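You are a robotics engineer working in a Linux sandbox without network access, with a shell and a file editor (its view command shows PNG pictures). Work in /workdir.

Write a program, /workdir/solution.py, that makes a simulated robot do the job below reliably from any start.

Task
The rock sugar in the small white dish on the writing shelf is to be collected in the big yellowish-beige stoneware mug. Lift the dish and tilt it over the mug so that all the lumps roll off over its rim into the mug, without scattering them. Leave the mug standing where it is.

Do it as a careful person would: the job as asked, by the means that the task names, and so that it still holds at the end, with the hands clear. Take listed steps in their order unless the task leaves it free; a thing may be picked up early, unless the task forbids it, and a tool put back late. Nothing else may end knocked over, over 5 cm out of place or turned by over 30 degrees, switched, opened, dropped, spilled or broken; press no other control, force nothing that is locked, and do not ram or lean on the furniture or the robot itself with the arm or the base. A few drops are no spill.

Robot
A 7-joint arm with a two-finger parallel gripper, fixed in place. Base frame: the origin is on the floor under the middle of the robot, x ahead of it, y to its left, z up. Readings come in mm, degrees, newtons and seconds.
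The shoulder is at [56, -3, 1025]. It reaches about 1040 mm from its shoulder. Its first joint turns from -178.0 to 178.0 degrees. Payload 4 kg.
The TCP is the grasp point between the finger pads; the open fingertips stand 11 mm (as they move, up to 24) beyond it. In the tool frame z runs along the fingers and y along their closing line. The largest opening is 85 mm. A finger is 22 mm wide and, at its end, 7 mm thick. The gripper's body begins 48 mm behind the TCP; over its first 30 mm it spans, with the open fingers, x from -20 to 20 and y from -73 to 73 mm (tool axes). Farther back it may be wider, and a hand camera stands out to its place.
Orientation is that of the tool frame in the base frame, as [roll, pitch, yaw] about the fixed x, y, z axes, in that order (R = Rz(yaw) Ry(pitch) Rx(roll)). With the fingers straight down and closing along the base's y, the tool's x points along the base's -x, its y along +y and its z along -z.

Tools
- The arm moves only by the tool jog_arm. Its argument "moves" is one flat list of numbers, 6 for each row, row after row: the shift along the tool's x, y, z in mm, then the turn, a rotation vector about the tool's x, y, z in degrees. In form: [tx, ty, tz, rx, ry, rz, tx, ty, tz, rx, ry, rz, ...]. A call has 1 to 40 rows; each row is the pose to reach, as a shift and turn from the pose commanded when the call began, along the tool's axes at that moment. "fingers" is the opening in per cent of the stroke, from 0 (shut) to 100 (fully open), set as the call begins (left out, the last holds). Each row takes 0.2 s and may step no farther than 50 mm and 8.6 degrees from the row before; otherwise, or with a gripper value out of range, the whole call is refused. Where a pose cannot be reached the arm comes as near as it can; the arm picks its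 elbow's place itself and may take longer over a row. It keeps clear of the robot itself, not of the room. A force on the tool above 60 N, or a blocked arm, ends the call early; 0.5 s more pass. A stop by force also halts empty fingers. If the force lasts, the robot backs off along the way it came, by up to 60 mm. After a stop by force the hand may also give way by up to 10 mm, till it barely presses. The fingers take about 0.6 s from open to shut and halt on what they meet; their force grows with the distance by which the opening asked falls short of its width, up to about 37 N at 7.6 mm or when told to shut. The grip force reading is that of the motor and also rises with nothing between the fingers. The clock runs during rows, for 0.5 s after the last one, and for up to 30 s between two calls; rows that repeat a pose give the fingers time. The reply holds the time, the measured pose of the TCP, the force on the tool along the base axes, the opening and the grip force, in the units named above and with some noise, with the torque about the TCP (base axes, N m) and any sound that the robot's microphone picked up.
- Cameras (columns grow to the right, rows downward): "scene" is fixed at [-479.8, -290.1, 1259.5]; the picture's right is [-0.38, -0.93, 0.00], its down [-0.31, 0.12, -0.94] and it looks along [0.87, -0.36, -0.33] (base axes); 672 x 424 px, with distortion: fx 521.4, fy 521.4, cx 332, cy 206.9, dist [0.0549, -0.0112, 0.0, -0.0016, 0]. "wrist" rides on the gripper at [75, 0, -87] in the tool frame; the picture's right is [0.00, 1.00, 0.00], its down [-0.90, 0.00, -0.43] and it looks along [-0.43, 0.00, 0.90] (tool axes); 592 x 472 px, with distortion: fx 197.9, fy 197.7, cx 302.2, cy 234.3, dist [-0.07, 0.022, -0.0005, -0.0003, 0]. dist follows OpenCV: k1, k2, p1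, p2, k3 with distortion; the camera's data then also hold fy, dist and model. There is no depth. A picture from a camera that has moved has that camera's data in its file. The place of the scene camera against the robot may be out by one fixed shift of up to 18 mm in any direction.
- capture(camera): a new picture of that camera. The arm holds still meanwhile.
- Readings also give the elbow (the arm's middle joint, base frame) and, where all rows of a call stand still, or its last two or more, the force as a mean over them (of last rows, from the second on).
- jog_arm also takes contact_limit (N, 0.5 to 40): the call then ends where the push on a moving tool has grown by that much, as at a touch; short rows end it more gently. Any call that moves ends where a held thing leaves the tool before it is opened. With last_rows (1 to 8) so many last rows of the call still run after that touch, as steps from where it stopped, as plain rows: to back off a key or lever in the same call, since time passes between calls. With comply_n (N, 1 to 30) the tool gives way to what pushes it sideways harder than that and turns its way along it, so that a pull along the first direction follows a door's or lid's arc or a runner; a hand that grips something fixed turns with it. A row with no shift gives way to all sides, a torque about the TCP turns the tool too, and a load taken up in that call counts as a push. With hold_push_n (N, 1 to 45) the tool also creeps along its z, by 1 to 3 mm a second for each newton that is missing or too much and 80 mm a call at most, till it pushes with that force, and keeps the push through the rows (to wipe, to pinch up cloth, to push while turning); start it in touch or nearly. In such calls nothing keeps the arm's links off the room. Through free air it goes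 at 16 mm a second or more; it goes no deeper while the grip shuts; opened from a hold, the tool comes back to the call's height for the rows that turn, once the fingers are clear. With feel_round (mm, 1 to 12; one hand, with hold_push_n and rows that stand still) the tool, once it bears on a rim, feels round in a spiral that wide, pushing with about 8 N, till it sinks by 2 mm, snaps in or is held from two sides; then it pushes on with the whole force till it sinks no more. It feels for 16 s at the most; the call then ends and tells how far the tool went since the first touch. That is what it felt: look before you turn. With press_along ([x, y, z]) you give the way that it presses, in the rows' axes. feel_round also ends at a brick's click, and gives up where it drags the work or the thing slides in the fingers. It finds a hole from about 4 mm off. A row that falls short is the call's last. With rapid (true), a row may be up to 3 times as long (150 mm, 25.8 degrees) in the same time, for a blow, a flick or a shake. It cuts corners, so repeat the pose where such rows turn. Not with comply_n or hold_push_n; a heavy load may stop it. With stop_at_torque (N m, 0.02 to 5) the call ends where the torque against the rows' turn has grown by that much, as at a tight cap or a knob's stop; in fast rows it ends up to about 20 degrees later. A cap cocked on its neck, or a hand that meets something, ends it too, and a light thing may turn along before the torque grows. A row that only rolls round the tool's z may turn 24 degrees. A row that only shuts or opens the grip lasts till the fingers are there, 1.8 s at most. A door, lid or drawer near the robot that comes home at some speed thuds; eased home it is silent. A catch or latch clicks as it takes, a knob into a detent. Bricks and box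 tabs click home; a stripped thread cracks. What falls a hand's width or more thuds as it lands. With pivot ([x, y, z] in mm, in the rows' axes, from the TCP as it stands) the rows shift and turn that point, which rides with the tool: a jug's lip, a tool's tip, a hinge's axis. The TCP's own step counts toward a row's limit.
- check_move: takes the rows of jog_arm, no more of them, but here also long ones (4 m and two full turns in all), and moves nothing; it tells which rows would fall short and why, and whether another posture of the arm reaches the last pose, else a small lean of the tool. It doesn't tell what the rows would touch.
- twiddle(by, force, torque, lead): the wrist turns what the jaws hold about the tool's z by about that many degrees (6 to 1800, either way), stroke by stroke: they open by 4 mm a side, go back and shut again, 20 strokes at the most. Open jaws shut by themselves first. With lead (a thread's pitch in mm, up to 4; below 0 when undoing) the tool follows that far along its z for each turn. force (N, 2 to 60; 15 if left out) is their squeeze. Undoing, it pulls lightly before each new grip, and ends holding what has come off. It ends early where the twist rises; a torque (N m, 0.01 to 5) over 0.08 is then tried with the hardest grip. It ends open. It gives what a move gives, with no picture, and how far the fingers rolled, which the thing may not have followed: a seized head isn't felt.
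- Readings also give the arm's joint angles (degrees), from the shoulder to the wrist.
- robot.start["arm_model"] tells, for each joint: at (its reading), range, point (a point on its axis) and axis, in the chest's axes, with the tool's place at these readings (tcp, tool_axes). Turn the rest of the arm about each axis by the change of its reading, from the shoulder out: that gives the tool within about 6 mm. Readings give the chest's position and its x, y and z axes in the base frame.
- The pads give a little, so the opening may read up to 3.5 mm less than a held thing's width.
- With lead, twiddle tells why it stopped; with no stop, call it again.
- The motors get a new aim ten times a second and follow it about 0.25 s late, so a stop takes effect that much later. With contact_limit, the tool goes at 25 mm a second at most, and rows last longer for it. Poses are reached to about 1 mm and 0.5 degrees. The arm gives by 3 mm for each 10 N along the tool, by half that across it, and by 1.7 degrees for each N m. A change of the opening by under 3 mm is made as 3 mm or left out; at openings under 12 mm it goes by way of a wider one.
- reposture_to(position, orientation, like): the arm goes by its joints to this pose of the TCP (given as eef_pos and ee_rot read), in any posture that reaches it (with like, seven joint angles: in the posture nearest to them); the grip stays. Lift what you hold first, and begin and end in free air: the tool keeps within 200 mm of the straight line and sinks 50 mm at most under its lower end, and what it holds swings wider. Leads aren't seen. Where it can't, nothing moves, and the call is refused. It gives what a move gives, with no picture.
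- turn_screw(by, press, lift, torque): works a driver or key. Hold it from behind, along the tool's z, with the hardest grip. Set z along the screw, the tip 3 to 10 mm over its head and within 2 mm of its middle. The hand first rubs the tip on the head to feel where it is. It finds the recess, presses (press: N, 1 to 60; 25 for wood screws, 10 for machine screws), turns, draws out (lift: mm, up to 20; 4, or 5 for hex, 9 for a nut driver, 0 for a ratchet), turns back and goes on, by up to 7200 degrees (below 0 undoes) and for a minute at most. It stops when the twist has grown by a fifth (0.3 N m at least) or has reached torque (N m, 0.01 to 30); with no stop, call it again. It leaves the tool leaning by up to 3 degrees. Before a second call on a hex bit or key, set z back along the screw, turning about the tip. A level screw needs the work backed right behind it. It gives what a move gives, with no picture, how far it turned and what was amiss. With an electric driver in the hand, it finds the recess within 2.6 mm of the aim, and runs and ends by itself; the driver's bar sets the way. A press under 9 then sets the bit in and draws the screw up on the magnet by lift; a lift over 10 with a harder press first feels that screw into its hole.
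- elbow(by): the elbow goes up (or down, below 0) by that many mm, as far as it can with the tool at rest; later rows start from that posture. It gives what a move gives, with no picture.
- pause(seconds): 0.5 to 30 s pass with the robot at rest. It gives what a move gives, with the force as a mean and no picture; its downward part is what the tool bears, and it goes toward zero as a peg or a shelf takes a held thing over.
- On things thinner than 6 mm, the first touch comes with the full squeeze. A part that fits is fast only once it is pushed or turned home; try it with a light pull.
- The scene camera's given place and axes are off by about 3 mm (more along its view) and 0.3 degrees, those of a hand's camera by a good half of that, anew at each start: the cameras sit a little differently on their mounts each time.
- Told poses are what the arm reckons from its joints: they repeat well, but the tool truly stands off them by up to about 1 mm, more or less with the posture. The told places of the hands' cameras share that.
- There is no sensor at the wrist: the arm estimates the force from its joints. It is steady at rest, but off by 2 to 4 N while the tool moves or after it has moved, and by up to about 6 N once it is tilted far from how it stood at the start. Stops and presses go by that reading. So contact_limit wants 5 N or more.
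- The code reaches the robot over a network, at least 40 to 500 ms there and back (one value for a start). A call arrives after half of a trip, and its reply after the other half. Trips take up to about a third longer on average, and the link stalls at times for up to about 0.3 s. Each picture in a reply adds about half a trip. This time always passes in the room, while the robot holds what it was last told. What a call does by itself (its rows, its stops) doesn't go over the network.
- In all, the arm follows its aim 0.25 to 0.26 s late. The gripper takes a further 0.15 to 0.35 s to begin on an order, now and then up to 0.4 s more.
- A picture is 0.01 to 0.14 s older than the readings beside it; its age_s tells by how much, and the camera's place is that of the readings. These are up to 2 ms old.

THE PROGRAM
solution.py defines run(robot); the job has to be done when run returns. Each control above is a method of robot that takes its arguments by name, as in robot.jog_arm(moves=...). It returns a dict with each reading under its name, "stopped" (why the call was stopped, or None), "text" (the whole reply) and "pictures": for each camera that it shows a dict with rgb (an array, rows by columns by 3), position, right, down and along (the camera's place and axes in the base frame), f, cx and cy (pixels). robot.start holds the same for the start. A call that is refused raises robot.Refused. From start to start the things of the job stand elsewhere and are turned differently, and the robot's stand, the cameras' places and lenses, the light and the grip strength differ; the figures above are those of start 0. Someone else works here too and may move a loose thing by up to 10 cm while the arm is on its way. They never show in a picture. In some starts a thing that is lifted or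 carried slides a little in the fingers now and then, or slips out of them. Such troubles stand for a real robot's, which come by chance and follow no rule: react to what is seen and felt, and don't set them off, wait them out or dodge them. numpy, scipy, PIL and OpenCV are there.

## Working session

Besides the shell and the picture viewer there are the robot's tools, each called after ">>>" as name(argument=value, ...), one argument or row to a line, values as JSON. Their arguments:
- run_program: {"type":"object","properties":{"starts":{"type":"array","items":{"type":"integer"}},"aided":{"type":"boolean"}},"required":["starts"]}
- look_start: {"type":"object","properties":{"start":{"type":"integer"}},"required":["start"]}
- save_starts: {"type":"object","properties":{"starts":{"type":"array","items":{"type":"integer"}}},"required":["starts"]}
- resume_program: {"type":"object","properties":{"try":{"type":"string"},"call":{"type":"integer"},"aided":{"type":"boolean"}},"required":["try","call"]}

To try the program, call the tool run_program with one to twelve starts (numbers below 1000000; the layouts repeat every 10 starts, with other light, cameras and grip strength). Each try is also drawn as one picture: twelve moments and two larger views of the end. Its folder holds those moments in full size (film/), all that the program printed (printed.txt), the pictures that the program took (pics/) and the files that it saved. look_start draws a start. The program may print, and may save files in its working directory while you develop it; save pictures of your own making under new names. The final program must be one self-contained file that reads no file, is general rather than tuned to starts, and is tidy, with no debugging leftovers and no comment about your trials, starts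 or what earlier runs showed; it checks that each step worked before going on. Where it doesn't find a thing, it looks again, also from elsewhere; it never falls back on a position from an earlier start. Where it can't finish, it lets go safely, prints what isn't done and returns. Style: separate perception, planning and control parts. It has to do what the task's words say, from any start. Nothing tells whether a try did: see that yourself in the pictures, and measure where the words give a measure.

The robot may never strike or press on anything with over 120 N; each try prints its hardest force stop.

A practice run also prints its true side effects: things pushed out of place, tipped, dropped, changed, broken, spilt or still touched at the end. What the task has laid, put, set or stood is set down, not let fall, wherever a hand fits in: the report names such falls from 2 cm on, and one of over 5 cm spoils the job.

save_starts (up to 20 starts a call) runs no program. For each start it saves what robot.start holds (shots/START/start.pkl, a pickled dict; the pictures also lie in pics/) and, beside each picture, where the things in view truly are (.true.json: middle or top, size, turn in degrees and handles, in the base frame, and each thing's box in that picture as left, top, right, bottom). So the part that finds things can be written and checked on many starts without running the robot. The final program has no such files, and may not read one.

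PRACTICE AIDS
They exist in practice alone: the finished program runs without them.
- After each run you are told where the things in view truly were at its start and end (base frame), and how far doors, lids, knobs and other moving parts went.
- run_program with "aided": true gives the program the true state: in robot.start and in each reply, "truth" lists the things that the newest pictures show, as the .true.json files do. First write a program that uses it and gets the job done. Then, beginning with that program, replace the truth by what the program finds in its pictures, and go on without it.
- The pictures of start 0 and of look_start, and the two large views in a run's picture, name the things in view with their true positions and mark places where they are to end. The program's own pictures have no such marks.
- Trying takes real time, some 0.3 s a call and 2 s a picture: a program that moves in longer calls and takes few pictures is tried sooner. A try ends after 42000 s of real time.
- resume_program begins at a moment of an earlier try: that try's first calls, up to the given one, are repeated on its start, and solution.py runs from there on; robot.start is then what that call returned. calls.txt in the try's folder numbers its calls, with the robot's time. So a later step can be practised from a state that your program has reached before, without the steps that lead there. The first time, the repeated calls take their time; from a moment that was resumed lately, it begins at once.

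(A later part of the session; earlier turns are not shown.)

View /workdir/dev/v/dish.png

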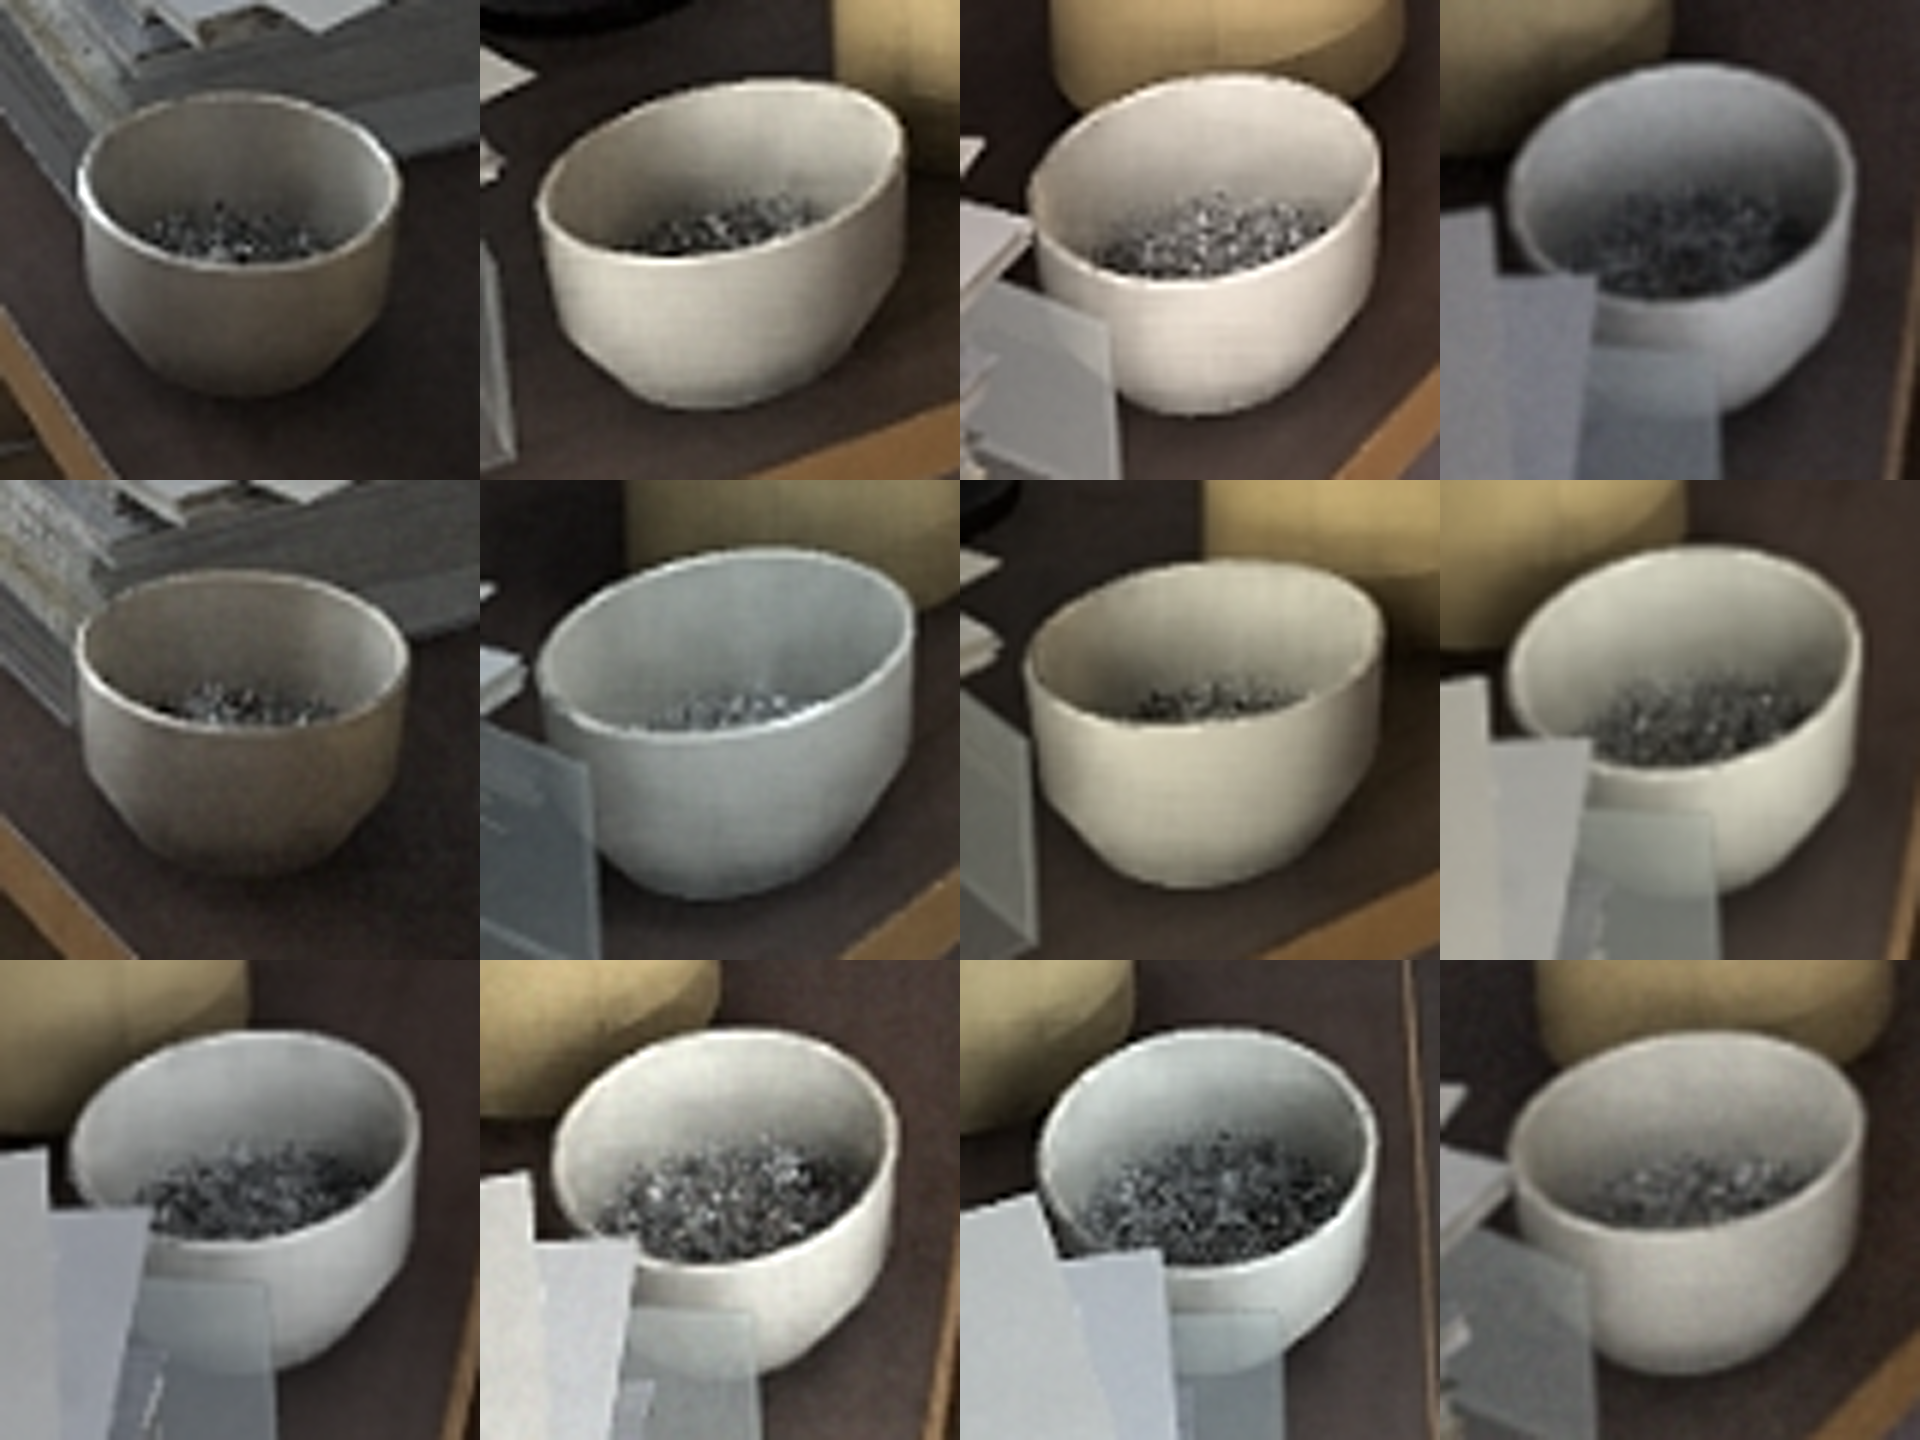

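```bash
cd /workdir; python3 -c "
import pickle,numpy as np,json,cv2
from PIL import Image
tiles=[]
for i in [1,5,7,9]:
    d=pickle.load(open(f'shots/{i}/start.pkl','rb'))
    im=d['pictures']['scene']['rgb']
    im=(255*(im/255.)**0.7).astype(np.uint8)
    im=cv2.resize(im,None,fx=1.5,fy=1.5,interpolation=cv2.INTER_CUBIC)
    for u in range(0,672,50):
        cv2.line(im,(int(u*1.5),0),(int(u*1.5),6),(255,255,0));cv2.putText(im,str(u),(int(u*1.5),18),0,0.4,(255,255,0))
    for v in range(0,424,50):
        cv2.line(im,(0,int(v*1.5)),(6,int(v*1.5)),(255,255,0));cv2.putText(im,str(v),(8,int(v*1.5)+4),0,0.4,(255,255,0))
    tiles.append(im)
M=np.vstack([np.hstack(tiles[k*2:k*2+2]) for k in range(2)])
Image.fromarray(M).save('dev/v/room.png')
"
```

```text
(no output)
```

View /workdir/dev/v/room.png

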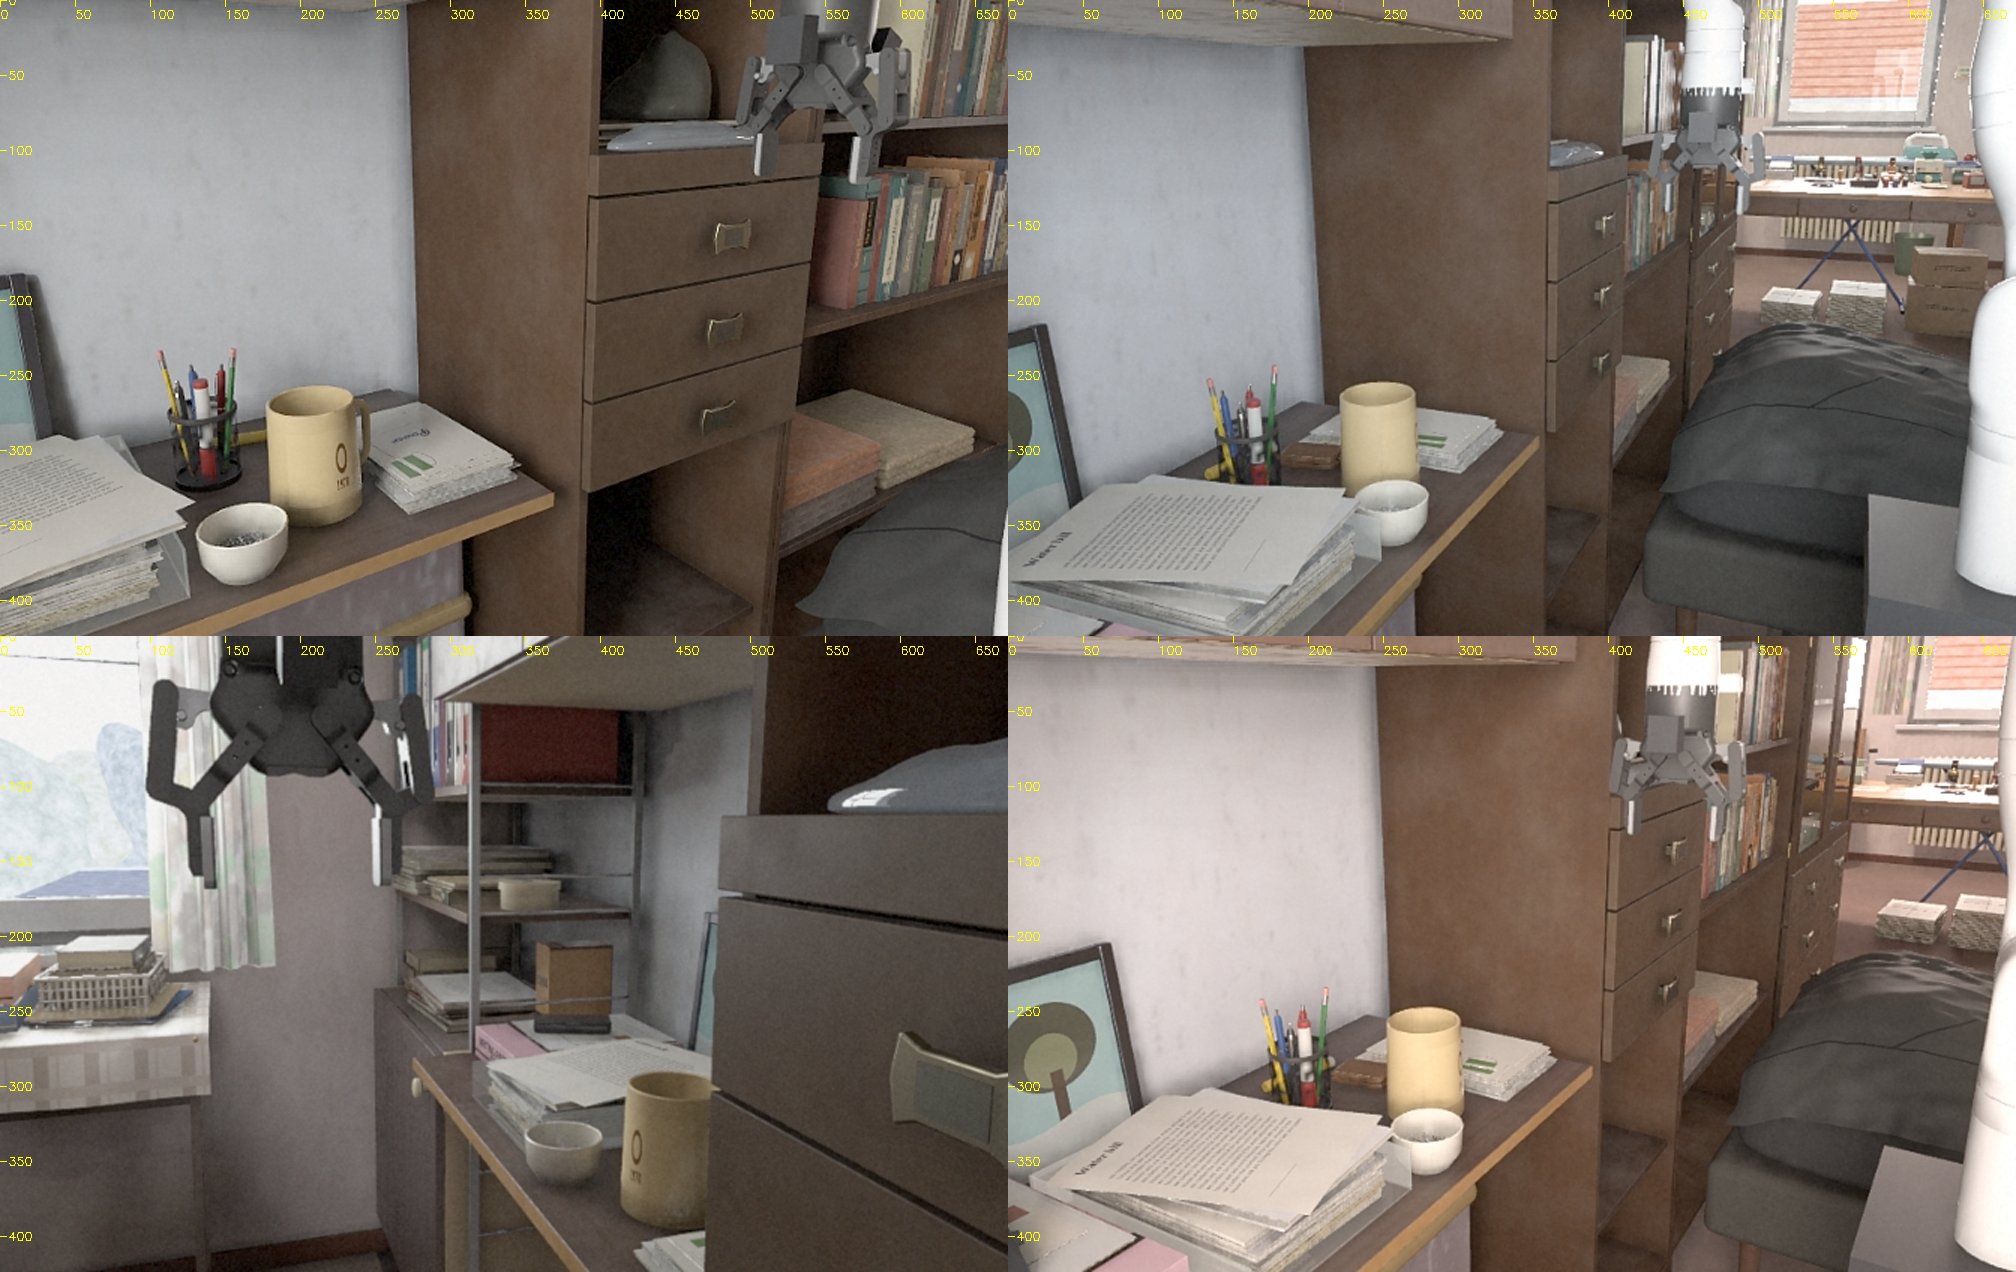

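```bash
cd /workdir; cat > dev/tri.py <<'E'
import pickle,numpy as np,json,cv2
def load(i,cam='scene'):
    d=pickle.load(open(f'/workdir/shots/{i}/start.pkl','rb'))
    p=d['pictures'][cam]
    off={0:(0,0,0),1:(50,-50,0),2:(0,-50,0)}[(i%10)%3]
    return p,np.array(off,float)
def ray(p,u,v):
    K=np.array([[p['f'],0,p['cx']],[0,p['fy'],p['cy']],[0,0,1]])
    x,y=cv2.undistortPoints(np.array([[[u,v]]],float),K,np.array(p['dist']))[0,0]
    d=x*p['right']+y*p['down']+p['along']
    return d/np.linalg.norm(d)
def tri(obs):
    A=np.zeros((3,3));b=np.zeros(3);L=[]
    for i,u,v in obs:
        p,off=load(i); d=ray(p,u,v); o=p['position']-off
        M=np.eye(3)-np.outer(d,d);A+=M;b+=M@o;L.append((M,o))
    x=np.linalg.solve(A,b)
    return x.round(), [round(float(np.linalg.norm(M@(x-o)))) for M,o in L]
def plane(i,u,v,ax,val):
    p,off=load(i); d=ray(p,u,v); o=p['position']-off
    return (o+d*(val-o[ax])/d[ax]).round()
if __name__=='__main__':
    s=1.5
    print('shelf corner',tri([(1,553/s,492/s),(5,(1538-1008)/s,436/s),(9,(1592-1008)/s,(1066-636)/s)]),plane(1,553/s,492/s,2,720))
    print('shelf back corner',plane(1,390/s,390/s,2,720))
    print('shelf other corner',plane(7,413/s,(1058-636)/s,2,720))
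    print('cab corner',tri([(5,(1512-1008)/s,38/s),(9,(1575-1008)/s,(661-636)/s)]))
    print('green pencil',tri([(1,233/s,349/s),(5,(1275-1008)/s,366/s),(9,(1326-1008)/s,(989-636)/s)]))
    print('yellow pencil',tri([(1,159/s,351/s),(5,(1210-1008)/s,380/s),(9,(1261-1008)/s,(999-636)/s)]))
    print('red marker',tri([(1,201/s,379/s),(5,(1254-1008)/s,402/s),(9,(1304-1008)/s,(1012-636)/s)]))
    print('drawer corner',tri([(1,590/s,155/s),(5,(1549-1008)/s,168/s),(7,720/s,(816-636)/s)]))
    print('paper corner',tri([(1,192/s,503/s),(5,(1362-1008)/s,497/s),(9,(1392-1008)/s,(1127-636)/s)]))
    print('tray corner',tri([(1,189/s,598/s),(5,(1381-1008)/s,562/s),(9,(1411-1008)/s,(1192-636)/s)]))
    print('tray corner top',tri([(1,185/s,545/s),(5,(1380-1008)/s,520/s),(9,(1410-1008)/s,(1152-636)/s)]))
    for y in (-540,-560,-580,-600): print(plane(7,437/s,(700-636)/s,1,y))
E
python3 dev/tri.py
```

```text
shelf corner (array([-167., -561.,  724.]), [3, 5, 7]) [-167. -561.  720.]
shelf back corner [ -163. -1000.   720.]
shelf other corner [ 773. -572.  720.]
cab corner (array([-321., -673., 1340.]), [2, 2])
green pencil (array([ 138., -827.,  899.]), [3, 3, 5])
yellow pencil (array([ 214., -870.,  900.]), [3, 3, 6])
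red marker (array([ 177., -833.,  868.]), [5, 8, 13])
drawer corner (array([-207., -561., 1141.]), [5, 5, 3])
paper corner (array([ 246., -635.,  797.]), [7, 4, 3])
tray corner (array([ 263., -598.,  725.]), [2, 4, 4])
tray corner top (array([ 262., -599.,  779.]), [2, 4, 4])
[ 443. -540. 1293.]
[ 523. -560. 1303.]
[ 603. -580. 1314.]
[ 683. -600. 1324.]
```

```bash
cd /workdir; cat > dev/kin.py <<'E'
import pickle,numpy as np
from scipy.spatial.transform import Rotation as Rot
d=pickle.load(open('/workdir/shots/0/start.pkl','rb'))
M=d['arm_model']; C=np.array(d['chest position'])
AT=np.array(M['at']);PT=np.array(M['point'])+C;AX=np.array(M['axis']);RG=np.array(M['range'])
T0=np.eye(4);T0[:3,:3]=np.array(M['tool_axes']).T;T0[:3,3]=np.array(M['tcp'])+C
def fk(q):
    T=np.eye(4);pts=[];axs=[]
    for i in range(7):
        pts.append(T[:3,:3]@PT[i]+T[:3,3]);axs.append(T[:3,:3]@AX[i])
        R=Rot.from_rotvec(AX[i]*np.radians(q[i]-AT[i])).as_matrix()
        S=np.eye(4);S[:3,:3]=R;S[:3,3]=PT[i]-R@PT[i]
        T=T@S
    return T@T0,np.array(pts),np.array(axs)
def ik(T,q,it=60):
    q=np.array(q,float)
    for _ in range(it):
        F,p,a=fk(q)
        e=np.r_[(T[:3,3]-F[:3,3])/300,Rot.from_matrix(T[:3,:3]@F[:3,:3].T).as_rotvec()]
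        if np.linalg.norm(e)<1e-4:break
        J=np.vstack([np.cross(a,F[:3,3]-p).T/300,a.T])
        lock=np.zeros(7,bool)
        for k in range(2):
            Jl=J*(~lock)
            dq=Jl.T@np.linalg.solve(Jl@Jl.T+1e-3*np.eye(6),e)
            n=q+np.degrees(dq); lock|=(n<RG[:,0])|(n>RG[:,1])
        q=np.clip(q+np.clip(np.degrees(dq),-10,10),RG[:,0],RG[:,1])
    return q,np.linalg.norm(e)*300
if __name__=='__main__':
    Z=np.array([0,0,1.])
    for mug in [(74,-704),(124,-754),(74,-754)]:
      for psi in (-45,-20,0,20,45):
        a=np.radians(90+psi);u=np.array([np.cos(a),np.sin(a),0])
        for sgn in (1,):
            q=np.array([-85,30,0,60,0,90,80.])
            out=[]
            for th in range(20,141,10):
                t=np.radians(th);n=np.cos(t)*Z+np.sin(t)*u;e=np.cos(t)*u-np.sin(t)*Z
                lip=np.array([*mug,855])+u*np.interp(th,[20,70],[35,-15])+Z*np.interp(th,[0,60,90],[62,28,15])
                T=np.eye(4);T[:3,2]=-n;T[:3,1]=-e*sgn;T[:3,0]=np.cross(T[:3,1],T[:3,2]);T[:3,3]=lip-88*e+5*n
                q,err=ik(T,q)
                if th in(20,40,90,120,140): out.append(f'{th}:{q.round().astype(int)} e{err:.0f}')
            print(mug,psi,*out)
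E
python3 dev/kin.py
```

```text
(74, -704) -45 20:[-79  57  21  39  -3  72  44] e0 40:[-64  51  33  63   9  46  31] e0 90:[-29  92  83  87  19  20 -22] e0 120:[-29 121  97  76  17  43 -40] e0 140:[-40 123  90  57  40  74 -57] e0
(74, -704) -20 20:[-85  53   6  45   3  63  67] e0 40:[-75  43  16  74  12  28  54] e0 90:[-31  89  79 109 -21 -32  21] e0 120:[-27 123  86  98 -97 -33  59] e0 140:[ -37  124   78   77 -113  -68   76] e0
(74, -704) 0 20:[-89  53   0  47   0  61  89] e0 40:[-89  41   0  77   2  22  87] e0 90:[-83  55   7 114  -3 -79  85] e0 120:[ -68   83   26  103  -31 -114   61] e0 140:[ -62  102   39   82  -60 -115   51] e0
(74, -704) 20 20:[-95  54 -11  45   3  63 108] e0 40:[-105   45  -21   74   -3   26  116] e0 90:[-140   82  -65  107   31  -43  140] e0 120:[-143  110  -67   96   82  -57  126] e0 140:[-135  121  -69   75  103  -78  111] e0
(74, -704) 45 20:[-101   59  -32   38   15   71  130] e0 40:[-117   55  -44   62    7   44  138] e0 90:[-146  102  -92   86   18   16  174] e0 120:[-149  118 -107   87   26   24  174] e97 140:[-149  118 -110   82   19   32  174] e197
(124, -754) -45 20:[-72  74  97  20 -77  90  50] e16 40:[-56  79 105  42 -71  75  55] e0 90:[-38 114 127  70 -60  47  30] e0 120:[-38 124 118  57  -6  54 -22] e0 140:[-51 124 115  32  20  82 -39] e0
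(124, -754) -20 20:[-83  69   8  10   1  83  64] e0 40:[-73  51  15  58  13  37  51] e0 90:[-30  97  88  96 -10 -17   3] e0 120:[ -30  119   89   85 -109  -34   78] e0 140:[ -41  126   90   63 -124  -66   92] e0
(124, -754) 0 20:[-85  66   1  17   1  77  85] e0 40:[-83  48   2  63   5  29  81] e0 90:[-65  60  26 104 -11 -67  72] e0 120:[ -65   83   25   93  -31 -105   69] e0 140:[ -64  100   33   70  -50 -112   66] e0
(124, -754) 20 20:[-87  67  -8  15   2  79 106] e0 40:[-96  50 -16  61  -1  32 110] e0 90:[-128   77  -58   99   29  -46  131] e0 120:[-128  101  -58   88   69  -70  122] e0 140:[-121  113  -60   65   86  -88  110] e0
(124, -754) 45 20:[-85  70  40  10 -53  88 135] e6 40:[-83  56  29  50 -64  63 164] e0 90:[-137  102  -94   79   18   14  174] e0 120:[-139  118 -111   81   29   21  174] e97 140:[-139  118 -114   77   24   28  174] e198
(74, -754) -45 20:[-80  72  78  10 -62  90  48] e7 40:[-58  73  87  47 -55  65  58] e0 90:[-37 109 113  75 -50  34  29] e0 120:[-39 124 113  64   0  47 -29] e0 140:[-51 125 108  40  26  76 -46] e0
(74, -754) -20 20:[-86  67   7  16   1  79  68] e0 40:[-78  50  14  60  11  35  57] e0 90:[-35  92  82  99 -19 -26  18] e0 120:[ -34  121   90   88 -101  -33   66] e0 140:[ -44  125   87   66 -118  -66   84] e0
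(74, -754) 0 20:[-89  65   1  20  -1  75  89] e0 40:[-89  48   0  64   1  28  88] e0 90:[-84  57   6 104  -3 -71  86] e0 120:[ -84   80    6   93   -8 -112   84] e0 140:[ -68  100   35   71  -48 -113   62] e0
(74, -754) 20 20:[-92  67  -9  16   2  78 109] e0 40:[-102   51  -19   60   -2   33  116] e0 90:[-137   86  -70   97   30  -35  143] e0 120:[-139  117  -80   86   90  -46  121] e0 140:[-129  124  -82   64  110  -72  103] e0
(74, -754) 45 20:[-89  70  39  10 -53  89 139] e6 40:[-88  57  28  48 -63  66 167] e0 90:[-140  103  -96   75   19   21  174] e0 120:[-141  118 -114   75   28   30  174] e96 140:[-106  118 -175    2   37   97  175] e202
```

```bash
cd /workdir; cat > solution.py <<'E'
import numpy as np, pickle
from scipy.spatial.transform import Rotation as Rot
Z=np.array([0,0,1.])
def pose(R,p):
    T=np.eye(4);T[:3,:3]=R;T[:3,3]=p;return T
def rot(ax,deg): return Rot.from_rotvec(np.array(ax,float)/np.linalg.norm(ax)*np.radians(deg)).as_matrix()
def hand(head,lean):
    # head: horizontal pointing direction
    h=np.array([np.cos(np.radians(head)),np.sin(np.radians(head)),0])
    s,c=np.sin(np.radians(lean)),np.cos(np.radians(lean))
    z=s*h-c*Z;x=c*h+s*Z
    return np.column_stack([x,np.cross(z,x),z])
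class Arm:
    def __init__(s,r): s.r=r;s.last=r.start;s.n=0
    def T(s): return pose(Rot.from_euler('xyz',s.last['ee_rot'],degrees=True).as_matrix(),s.last['eef_pos'])
    def go(s,way,mm=30,deg=6,hold=0,**kw):
        P=[];A=s.T()
        for B in way:
            rv=Rot.from_matrix(A[:3,:3].T@B[:3,:3]).as_rotvec();d=B[:3,3]-A[:3,3]
            n=max(1,int(np.ceil(max(np.linalg.norm(d)/mm,np.degrees(np.linalg.norm(rv))/deg))))
            P+=[pose(A[:3,:3]@Rot.from_rotvec(rv*k/n).as_matrix(),A[:3,3]+d*k/n) for k in range(1,n+1)];A=B
        P+=[A]*hold
        while P:
            I=np.linalg.inv(s.T());rows=[]
            for B in P[:40]:
                D=I@B;rows+=list(D[:3,3])+list(Rot.from_matrix(D[:3,:3]).as_rotvec(degrees=True))
            P=P[40:]
            s.last=s.r.jog_arm(moves=[float(v) for v in rows],**kw)
            print(s.last['text'].replace('\n',' | '), 'PICS',list(s.last.get('pictures',{})))
            if s.last['stopped']: return False
        return True
    def pic(s,tag,cams=('wrist',)):
        for c in cams:
            o=s.r.capture(camera=c);s.n+=1
            pickle.dump({k:v for k,v in o.items()},open(f'{s.n:02d}_{tag}_{c}.pkl','wb'))
            print(tag,o.get('truth'))
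        return o
def run(robot):
    a=Arm(robot)
    tr=robot.start['truth'];print(tr)
    tr=tr['things'] if isinstance(tr,dict) and 'things' in tr else tr
    if isinstance(tr,dict): tr=sum([v['things'] if isinstance(v,dict) else v for v in tr.values()],[])
    th={t['name']:t for t in tr}
    dish=np.array(th['sugar dish']['centre']);dish[2]=770
    mug=np.array(th['stoneware mug']['centre']);mug[2]=855
    mug[:2]+=0
    mid=(dish+mug)/2
    a.go([pose(hand(-90,45),[mid[0]-60,mid[1]+200,1000])]);a.pic('s1',('wrist','scene'))
    a.go([pose(hand(-90,45),[mid[0]+60,mid[1]+150,960])]);a.pic('s2')
    a.go([pose(hand(-90,45),[mug[0],mug[1]+90,930])]);a.pic('mug')
    a.go([pose(hand(-90,45),[dish[0],dish[1]+80,860])]);a.pic('d1')
    a.go([pose(hand(-90,80),[dish[0],dish[1]+140,780])]);a.pic('side')
    a.go([pose(hand(-90,35),[dish[0]-43,dish[1]+50,840])],fingers=35);a.pic('d2',('wrist','scene'))
E
```

```text
(no output)
```

>>> run_program(
  starts=[0],
  aided=true,
)

```text
start 0: the program ran to its end; ended at 23 s after 14 calls; force stops 0; side effects: none; picture: runs/002_start0/film.png
truly, at the start (base frame, mm): sugar dish middle [200.0, -620.0, 745.0], turned -90.0 degrees; stoneware mug middle [74.0, -704.0, 787.0], turned -165.0 degrees
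truly, at the end (base frame, mm): sugar dish middle [200.0, -620.0, 745.0], turned -90.0 degrees; stoneware mug middle [74.0, -704.0, 787.0], turned -165.0 degrees; pencil middle [148.0, -834.0, 809.0], turned -29.0 degrees; marker pen middle [177.0, -833.0, 791.0], turned 17.0 degrees; pen middle [200.0, -836.0, 795.0], turned -152.0 degrees; booklet middle [369.0, -757.0, 786.0], turned -173.0 degrees; booklet middle [370.0, -759.0, 782.0], turned -173.0 degrees; pen pot middle [175.0, -850.0, 769.0], turned -90.0 degrees; pen middle [151.0, -865.0, 795.0], turned 29.0 degrees; pencil middle [203.0, -865.0, 809.0], turned 150.0 degrees; letter middle [380.0, -770.0, 789.0], its own corners [[434.0, -596.0, 789.0], [234.0, -661.0, 789.0], [326.0, -944.0, 786.0], [525.0, -879.0, 785.0]], 100% lying open; booklet middle [384.0, -760.0, 763.0], turned -179.0 degrees; booklet middle [388.0, -764.0, 774.0], turned -180.0 degrees; magazine middle [385.0, -761.0, 754.0], turned 178.0 degrees; booklet middle [383.0, -761.0, 745.0], turned -179.0 degrees; pen middle [174.0, -878.0, 795.0], turned 91.0 degrees
, 'yaw': 91.0, 'tilt': 96, 'foot_top_z': [723.0, 866.0]}]
d2 [{'name': 'sugar dish', 'centre': [200.0, -620.0, 745.0], 'size': [90.0, 88.0, 50.0], 'yaw': -90.0, 'tilt': 0, 'foot_top_z': [720.0, 770.0]}, {'name': 'stoneware mug', 'centre': [74.0, -704.0, 787.0], 'size': [141.0, 108.0, 135.0], 'yaw': -165.0, 'tilt': 0, 'foot_top_z': [720.0, 855.0], 'handles': [[13.0, -721.0, 797.0]]}, {'name': 'pencil', 'centre': [148.0, -834.0, 809.0], 'size': [172.0, 8.0, 8.0], 'yaw': -29.0, 'tilt': 83, 'foot_top_z': [723.0, 895.0]}, {'name': 'marker pen', 'centre': [177.0, -833.0, 791.0], 'size': [135.0, 20.0, 18.0], 'yaw': 17.0, 'tilt': 90, 'foot_top_z': [724.0, 859.0]}, {'name': 'pen',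 'centre': [200.0, -836.0, 795.0], 'size': [142.0, 12.0, 10.0], 'yaw': -152.0, 'tilt': 91, 'foot_top_z': [723.0, 866.0]}, {'name': 'booklet', 'centre': [369.0, -757.0, 786.0], 'size': [200.0, 280.0, 5.0], 'yaw': -173.0, 'tilt': 0, 'foot_top_z': [784.0, 789.0]}, {'name': 'booklet', 'centre': [370.0, -759.0, 782.0], 'size': [210.0, 280.0, 4.0], 'yaw': -173.0, 'tilt': 0, 'foot_top_z': [780.0, 784.0]}, {'name': 'pen pot', 'centre': [175.0, -850.0, 769.0], 'size': [80.0, 80.0, 98.0], 'yaw': -90.0, 'tilt': 0, 'foot_top_z': [720.0, 818.0]}, {'name': 'pen', 'centre': [151.0, -865.0, 795.0], 'size': [142.0, 12.0, 10.0], 'yaw': 29.0, 'tilt': 83, 'foot_top_z': [723.0, 866.0]}, {'name': 'pencil', 'centre': [203.0, -865.0, 809.0], 'size': [172.0, 8.0, 8.0], 'yaw': 150.0, 'tilt': 96, 'foot_top_z': [723.0, 895.0]}, {'name': 'letter', 'centre': [380.0, -770.0, 789.0], 'corners': [[525.0, -879.0, 785.0], [434.0, -596.0, 789.0], [234.0, -661.0, 789.0], [326.0, -944.0, 786.0]], 'top_z': 790.0, 'own_corners': [[434.0, -596.0, 789.0], [234.0, -661.0, 789.0], [326.0, -944.0, 786.0], [525.0, -879.0, 785.0]], 'lies_open': 1.0}, {'name': 'booklet', 'centre': [384.0, -760.0, 763.0], 'size': [210.0, 280.0, 10.0], 'yaw': -179.0, 'tilt': 0, 'foot_top_z': [758.0, 768.0]}, {'name': 'booklet', 'centre': [388.0, -764.0, 774.0], 'size': [200.0, 270.0, 12.0], 'yaw': -180.0, 'tilt': 0, 'foot_top_z': [768.0, 780.0]}, {'name': 'magazine', 'centre': [385.0, -761.0, 754.0], 'size': [205.0, 275.0, 8.0], 'yaw': 178.0, 'tilt': 0, 'foot_top_z': [750.0, 758.0]}, {'name': 'booklet', 'centre': [383.0, -761.0, 745.0], 'size': [200.0, 280.0, 10.0], 'yaw': -179.0, 'tilt': 0, 'foot_top_z': [740.0, 750.0]}, {'name': 'pen', 'centre': [174.0, -878.0, 795.0], 'size': [142.0, 12.0, 10.0], 'yaw': 91.0, 'tilt': 96, 'foot_top_z':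 [723.0, 866.0]}]
```

```bash
cd /workdir; ls -R runs/002_start0; cat runs/002_start0/calls.txt; grep PICS runs/002_start0/printed.txt | cut -c1-700; python3 -c "
import pickle,glob,numpy as np,cv2
from PIL import Image
fs=sorted(glob.glob('runs/002_start0/**/*wrist.pkl',recursive=True))
ims=[pickle.load(open(f,'rb'))['pictures']['wrist']['rgb'] for f in fs]
M=np.vstack([np.hstack(ims[:3]),np.hstack(ims[3:6])])
Image.fromarray(M).save('dev/v/a.png')
"
```

```text
runs/002_start0:
01_s1_wrist.pkl
02_s1_scene.pkl
03_s2_wrist.pkl
04_mug_wrist.pkl
05_d1_wrist.pkl
06_side_wrist.pkl
07_d2_wrist.pkl
08_d2_scene.pkl
calls.txt
film
film.png
pics
printed.txt
solution.py

runs/002_start0/film:
00_0s.png
01_5s.png
02_5s.png
03_6s.png
04_6s.png
05_11s.png
06_11s.png
07_18s.png
08_18s.png
09_22s.png
10_22s.png
11_23s.png

runs/002_start0/pics:
000_scene.json
000_scene.png
000_wrist.json
000_wrist.png
002_wrist.json
002_wrist.png
004_scene.json
004_scene.png
006_wrist.json
006_wrist.png
009_wrist.json
009_wrist.png
011_wrist.json
011_wrist.png
014_wrist.json
014_wrist.png
016_wrist.json
016_wrist.png
017_scene.json
017_scene.png
1 4.7 s jog_arm
2 5.1 s capture
3 5.7 s capture
4 8.6 s jog_arm
5 8.9 s capture
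6 11.2 s jog_arm
7 11.6 s capture
8 14.1 s jog_arm
9 14.5 s capture
10 17.7 s jog_arm
11 18.1 s capture
12 21.1 s jog_arm
13 21.5 s capture
14 22.1 s capture
time: 4.7 | eef_pos: [77.0, -461.7, 1000.7] | ee_rot: [180.0, -45.0, -90.2] | ft_force: [0.0, 0.9, -4.5] | moment: [-0.55, 0.05, 0.01] | grip_width: 85.1 | finger_force: 0.2 | joint angles: [-37.4, 3.2, 51.7, 133.7, 60.9, -1.2, -63.4] | elbow: [77.9, -23.1, 1445.0] | joints allow a turn about the tool's z of: [250.0, -260.0] | chest position: [-0.0, 0.0, 1024.9] | chest axes: [[1.0, 0.0, 0.0], [0.0, 1.0, 0.0], [0.0, 0.0, 1.0]] PICS []
time: 8.6 | eef_pos: [196.8, -511.4, 960.2] | ee_rot: [180.0, -44.9, -89.7] | ft_force: [-1.0, 2.6, -4.2] | moment: [-0.76, -0.04, 0.19] | grip_width: 85.1 | finger_force: 0.0 | joint angles: [-25.3, 23.1, 52.3, 125.2, 45.1, -4.3, -67.8] | elbow: [210.0, -80.1, 1410.1] | joints allow a turn about the tool's z of: [230.0, -290.0] | chest position: [-0.0, 0.0, 1024.9] | chest axes: [[1.0, 0.0, 0.0], [0.0, 1.0, 0.0], [0.0, 0.0, 1.0]] PICS []
time: 11.2 | eef_pos: [72.8, -614.5, 929.5] | ee_rot: [179.9, -44.8, -89.7] | ft_force: [-0.6, 2.7, -4.1] | moment: [-0.72, 0.04, 0.04] | grip_width: 85.1 | finger_force: 0.1 | joint angles: [-60.6, 32.4, 39.3, 113.9, 67.7, -19.1, -77.1] | elbow: [166.2, -203.0, 1378.0] | joints allow a turn about the tool's z of: [310.0, -310.0] | chest position: [-0.0, 0.0, 1024.9] | chest axes: [[1.0, 0.0, 0.0], [0.0, 1.0, 0.0], [0.0, 0.0, 1.0]] PICS []
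time: 14.1 | eef_pos: [201.6, -540.7, 860.4] | ee_rot: [179.8, -45.3, -90.0] | ft_force: [-0.9, 0.4, -6.1] | moment: [-0.76, -0.03, 0.14] | grip_width: 85.1 | finger_force: 0.0 | joint angles: [-29.8, 44.7, 53.0, 125.8, 32.6, -24.2, -65.9] | elbow: [315.9, -156.1, 1320.2] | joints allow a turn about the tool's z of: [270.0, -330.0] | chest position: [-0.0, 0.0, 1024.9] | chest axes: [[1.0, 0.0001, 0.0], [-0.0001, 1.0, 0.0], [0.0, 0.0, 1.0]] PICS []
time: 17.7 | eef_pos: [200.4, -479.9, 779.2] | ee_rot: [-178.5, -80.0, -91.7] | ft_force: [-1.2, 3.6, -6.5] | moment: [-1.0, 0.05, 0.13] | grip_width: 85.1 | finger_force: 0.1 | joint angles: [-5.8, 101.0, 46.7, 136.6, -39.5, -62.1, -74.1] | elbow: [469.0, -49.1, 940.0] | joints allow a turn about the tool's z of: [160.0, -290.0] | chest position: [-0.0, 0.0, 1024.9] | chest axes: [[1.0, 0.0, 0.0], [0.0, 1.0, 0.0], [0.0, 0.0, 1.0]] PICS []
time: 21.1 | eef_pos: [157.7, -571.2, 841.6] | ee_rot: [180.0, -35.1, -89.8] | ft_force: [0.1, 1.8, -4.3] | moment: [-0.65, 0.09, 0.06] | grip_width: 29.5 | finger_force: 0.1 | joint angles: [-60.1, 37.1, 23.1, 114.4, 53.9, -6.3, -70.4] | elbow: [182.1, -225.1, 1359.0] | joints allow a turn about the tool's z of: [240.0, -290.0] | chest position: [-0.0, 0.0, 1024.9] | chest axes: [[1.0, 0.0, 0.0], [0.0, 1.0, 0.0], [0.0, 0.0, 1.0]] PICS []
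```

View /workdir/dev/v/a.png

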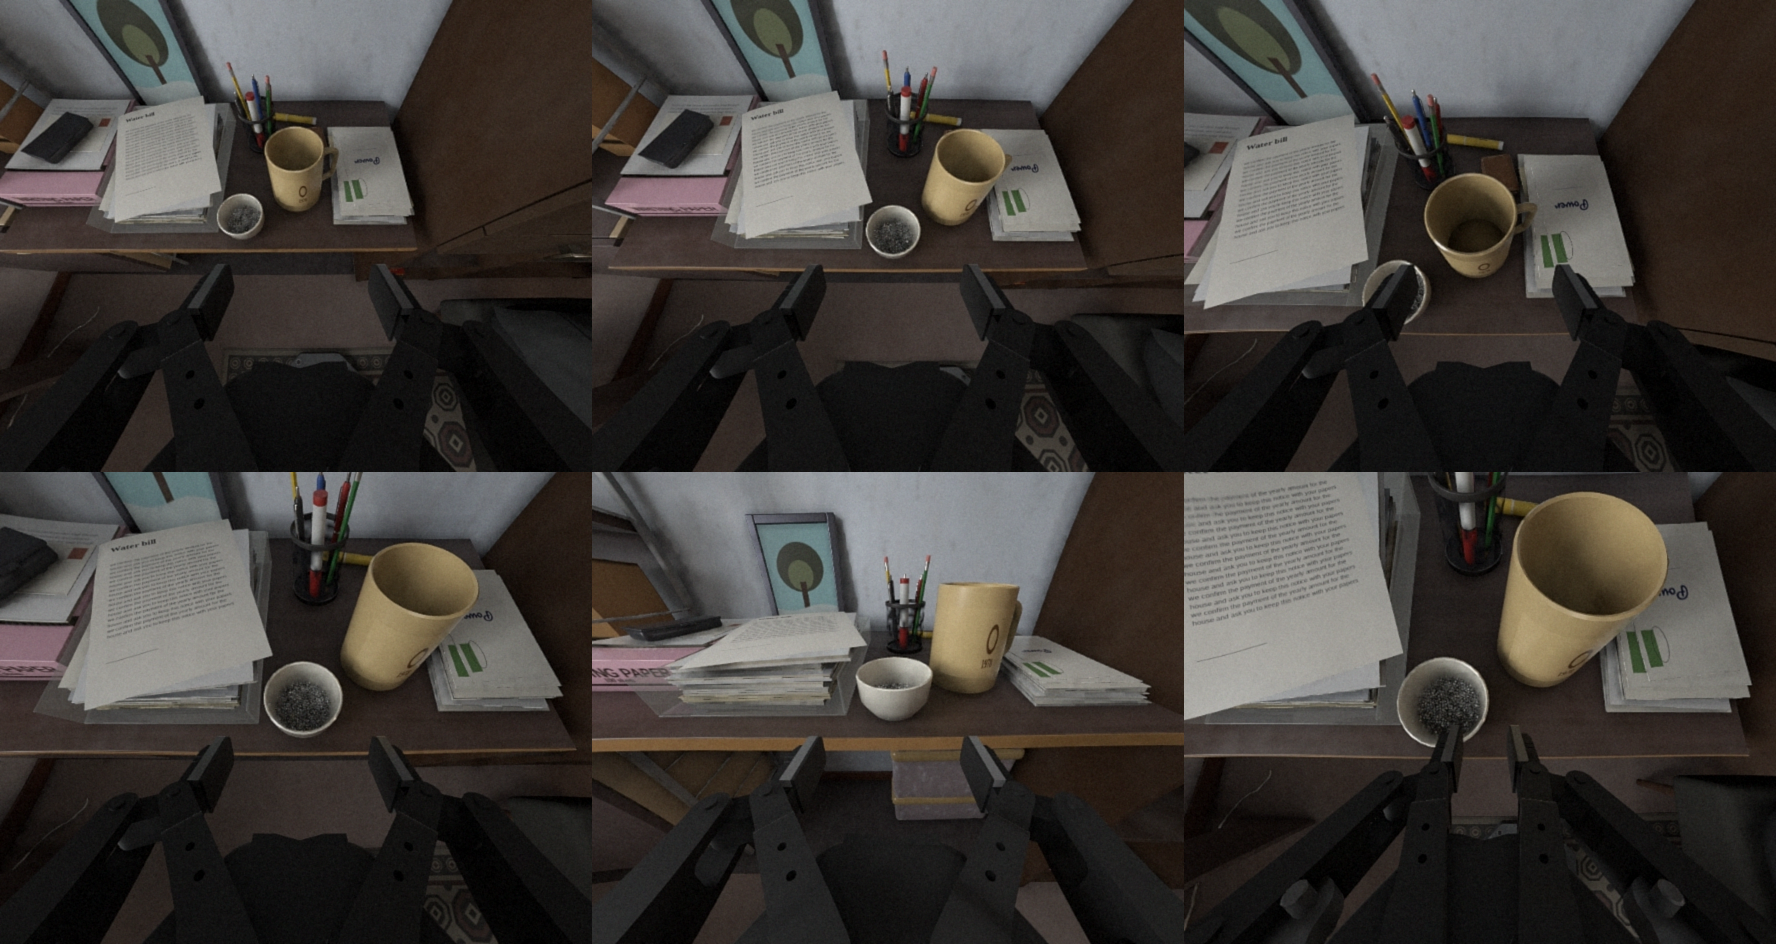

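```bash
cd /workdir; cat > dev/viz.py <<'E'
import pickle,glob,numpy as np,cv2
from PIL import Image
def proj(p,X):
    X=np.asarray(X,float).reshape(-1,3)-p['position']
    c=np.stack([X@p['right'],X@p['down'],X@p['along']],1)
    K=np.array([[p['f'],0,p['cx']],[0,p['fy'],p['cy']],[0,0,1]])
    return cv2.projectPoints(c,np.zeros(3),np.zeros(3),K,np.array(p['dist'],float))[0][:,0]
def circ(c,r,n=48):
    a=np.linspace(0,2*np.pi,n,endpoint=False);return np.array(c)+r*np.stack([np.cos(a),np.sin(a),0*a],1)
def crop(p,c,half,S,sets=(),gamma=0.7):
    u,v=proj(p,c)[0].round().astype(int)
    im=cv2.copyMakeBorder(p['rgb'],200,200,200,200,0)
    im=im[v-half+200:v+half+200,u-half+200:u+half+200]
    k=S/(2*half)
    im=cv2.resize((255*(im/255.)**gamma).astype(np.uint8),(S,S),interpolation=cv2.INTER_CUBIC)
    for X,col in sets:
        for q in proj(p,X):
            cv2.circle(im,(int((q[0]-u+half+.5)*k),int((q[1]-v+half+.5)*k)),1,col,-1)
    return im
def L(f):
    d=pickle.load(open(f,'rb'));return list(d['pictures'].values())[0]
E
python3 -c "
import sys;sys.path.insert(0,'dev')
from viz import *
R='runs/002_start0/'
D=[(circ((200,-620,770),44),(255,0,0)),(circ((200,-620,748),42),(0,255,0)),(circ((200,-620,720),24),(0,128,255))]
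Mg=[(circ((89,-700,855),54),(255,0,0)),(circ((89,-700,720),54),(0,255,0))]
t=[crop(L(R+f),(200,-620,750),55,660,D) for f in ['05_d1_wrist.pkl','06_side_wrist.pkl','07_d2_wrist.pkl']]
m=[crop(L(R+f),(80,-704,820),110,660,Mg) for f in ['04_mug_wrist.pkl','06_side_wrist.pkl','07_d2_wrist.pkl']]
Image.fromarray(np.vstack([np.hstack(t),np.hstack(m)])).save('dev/v/a.png')
"
```

```text
(no output)
```

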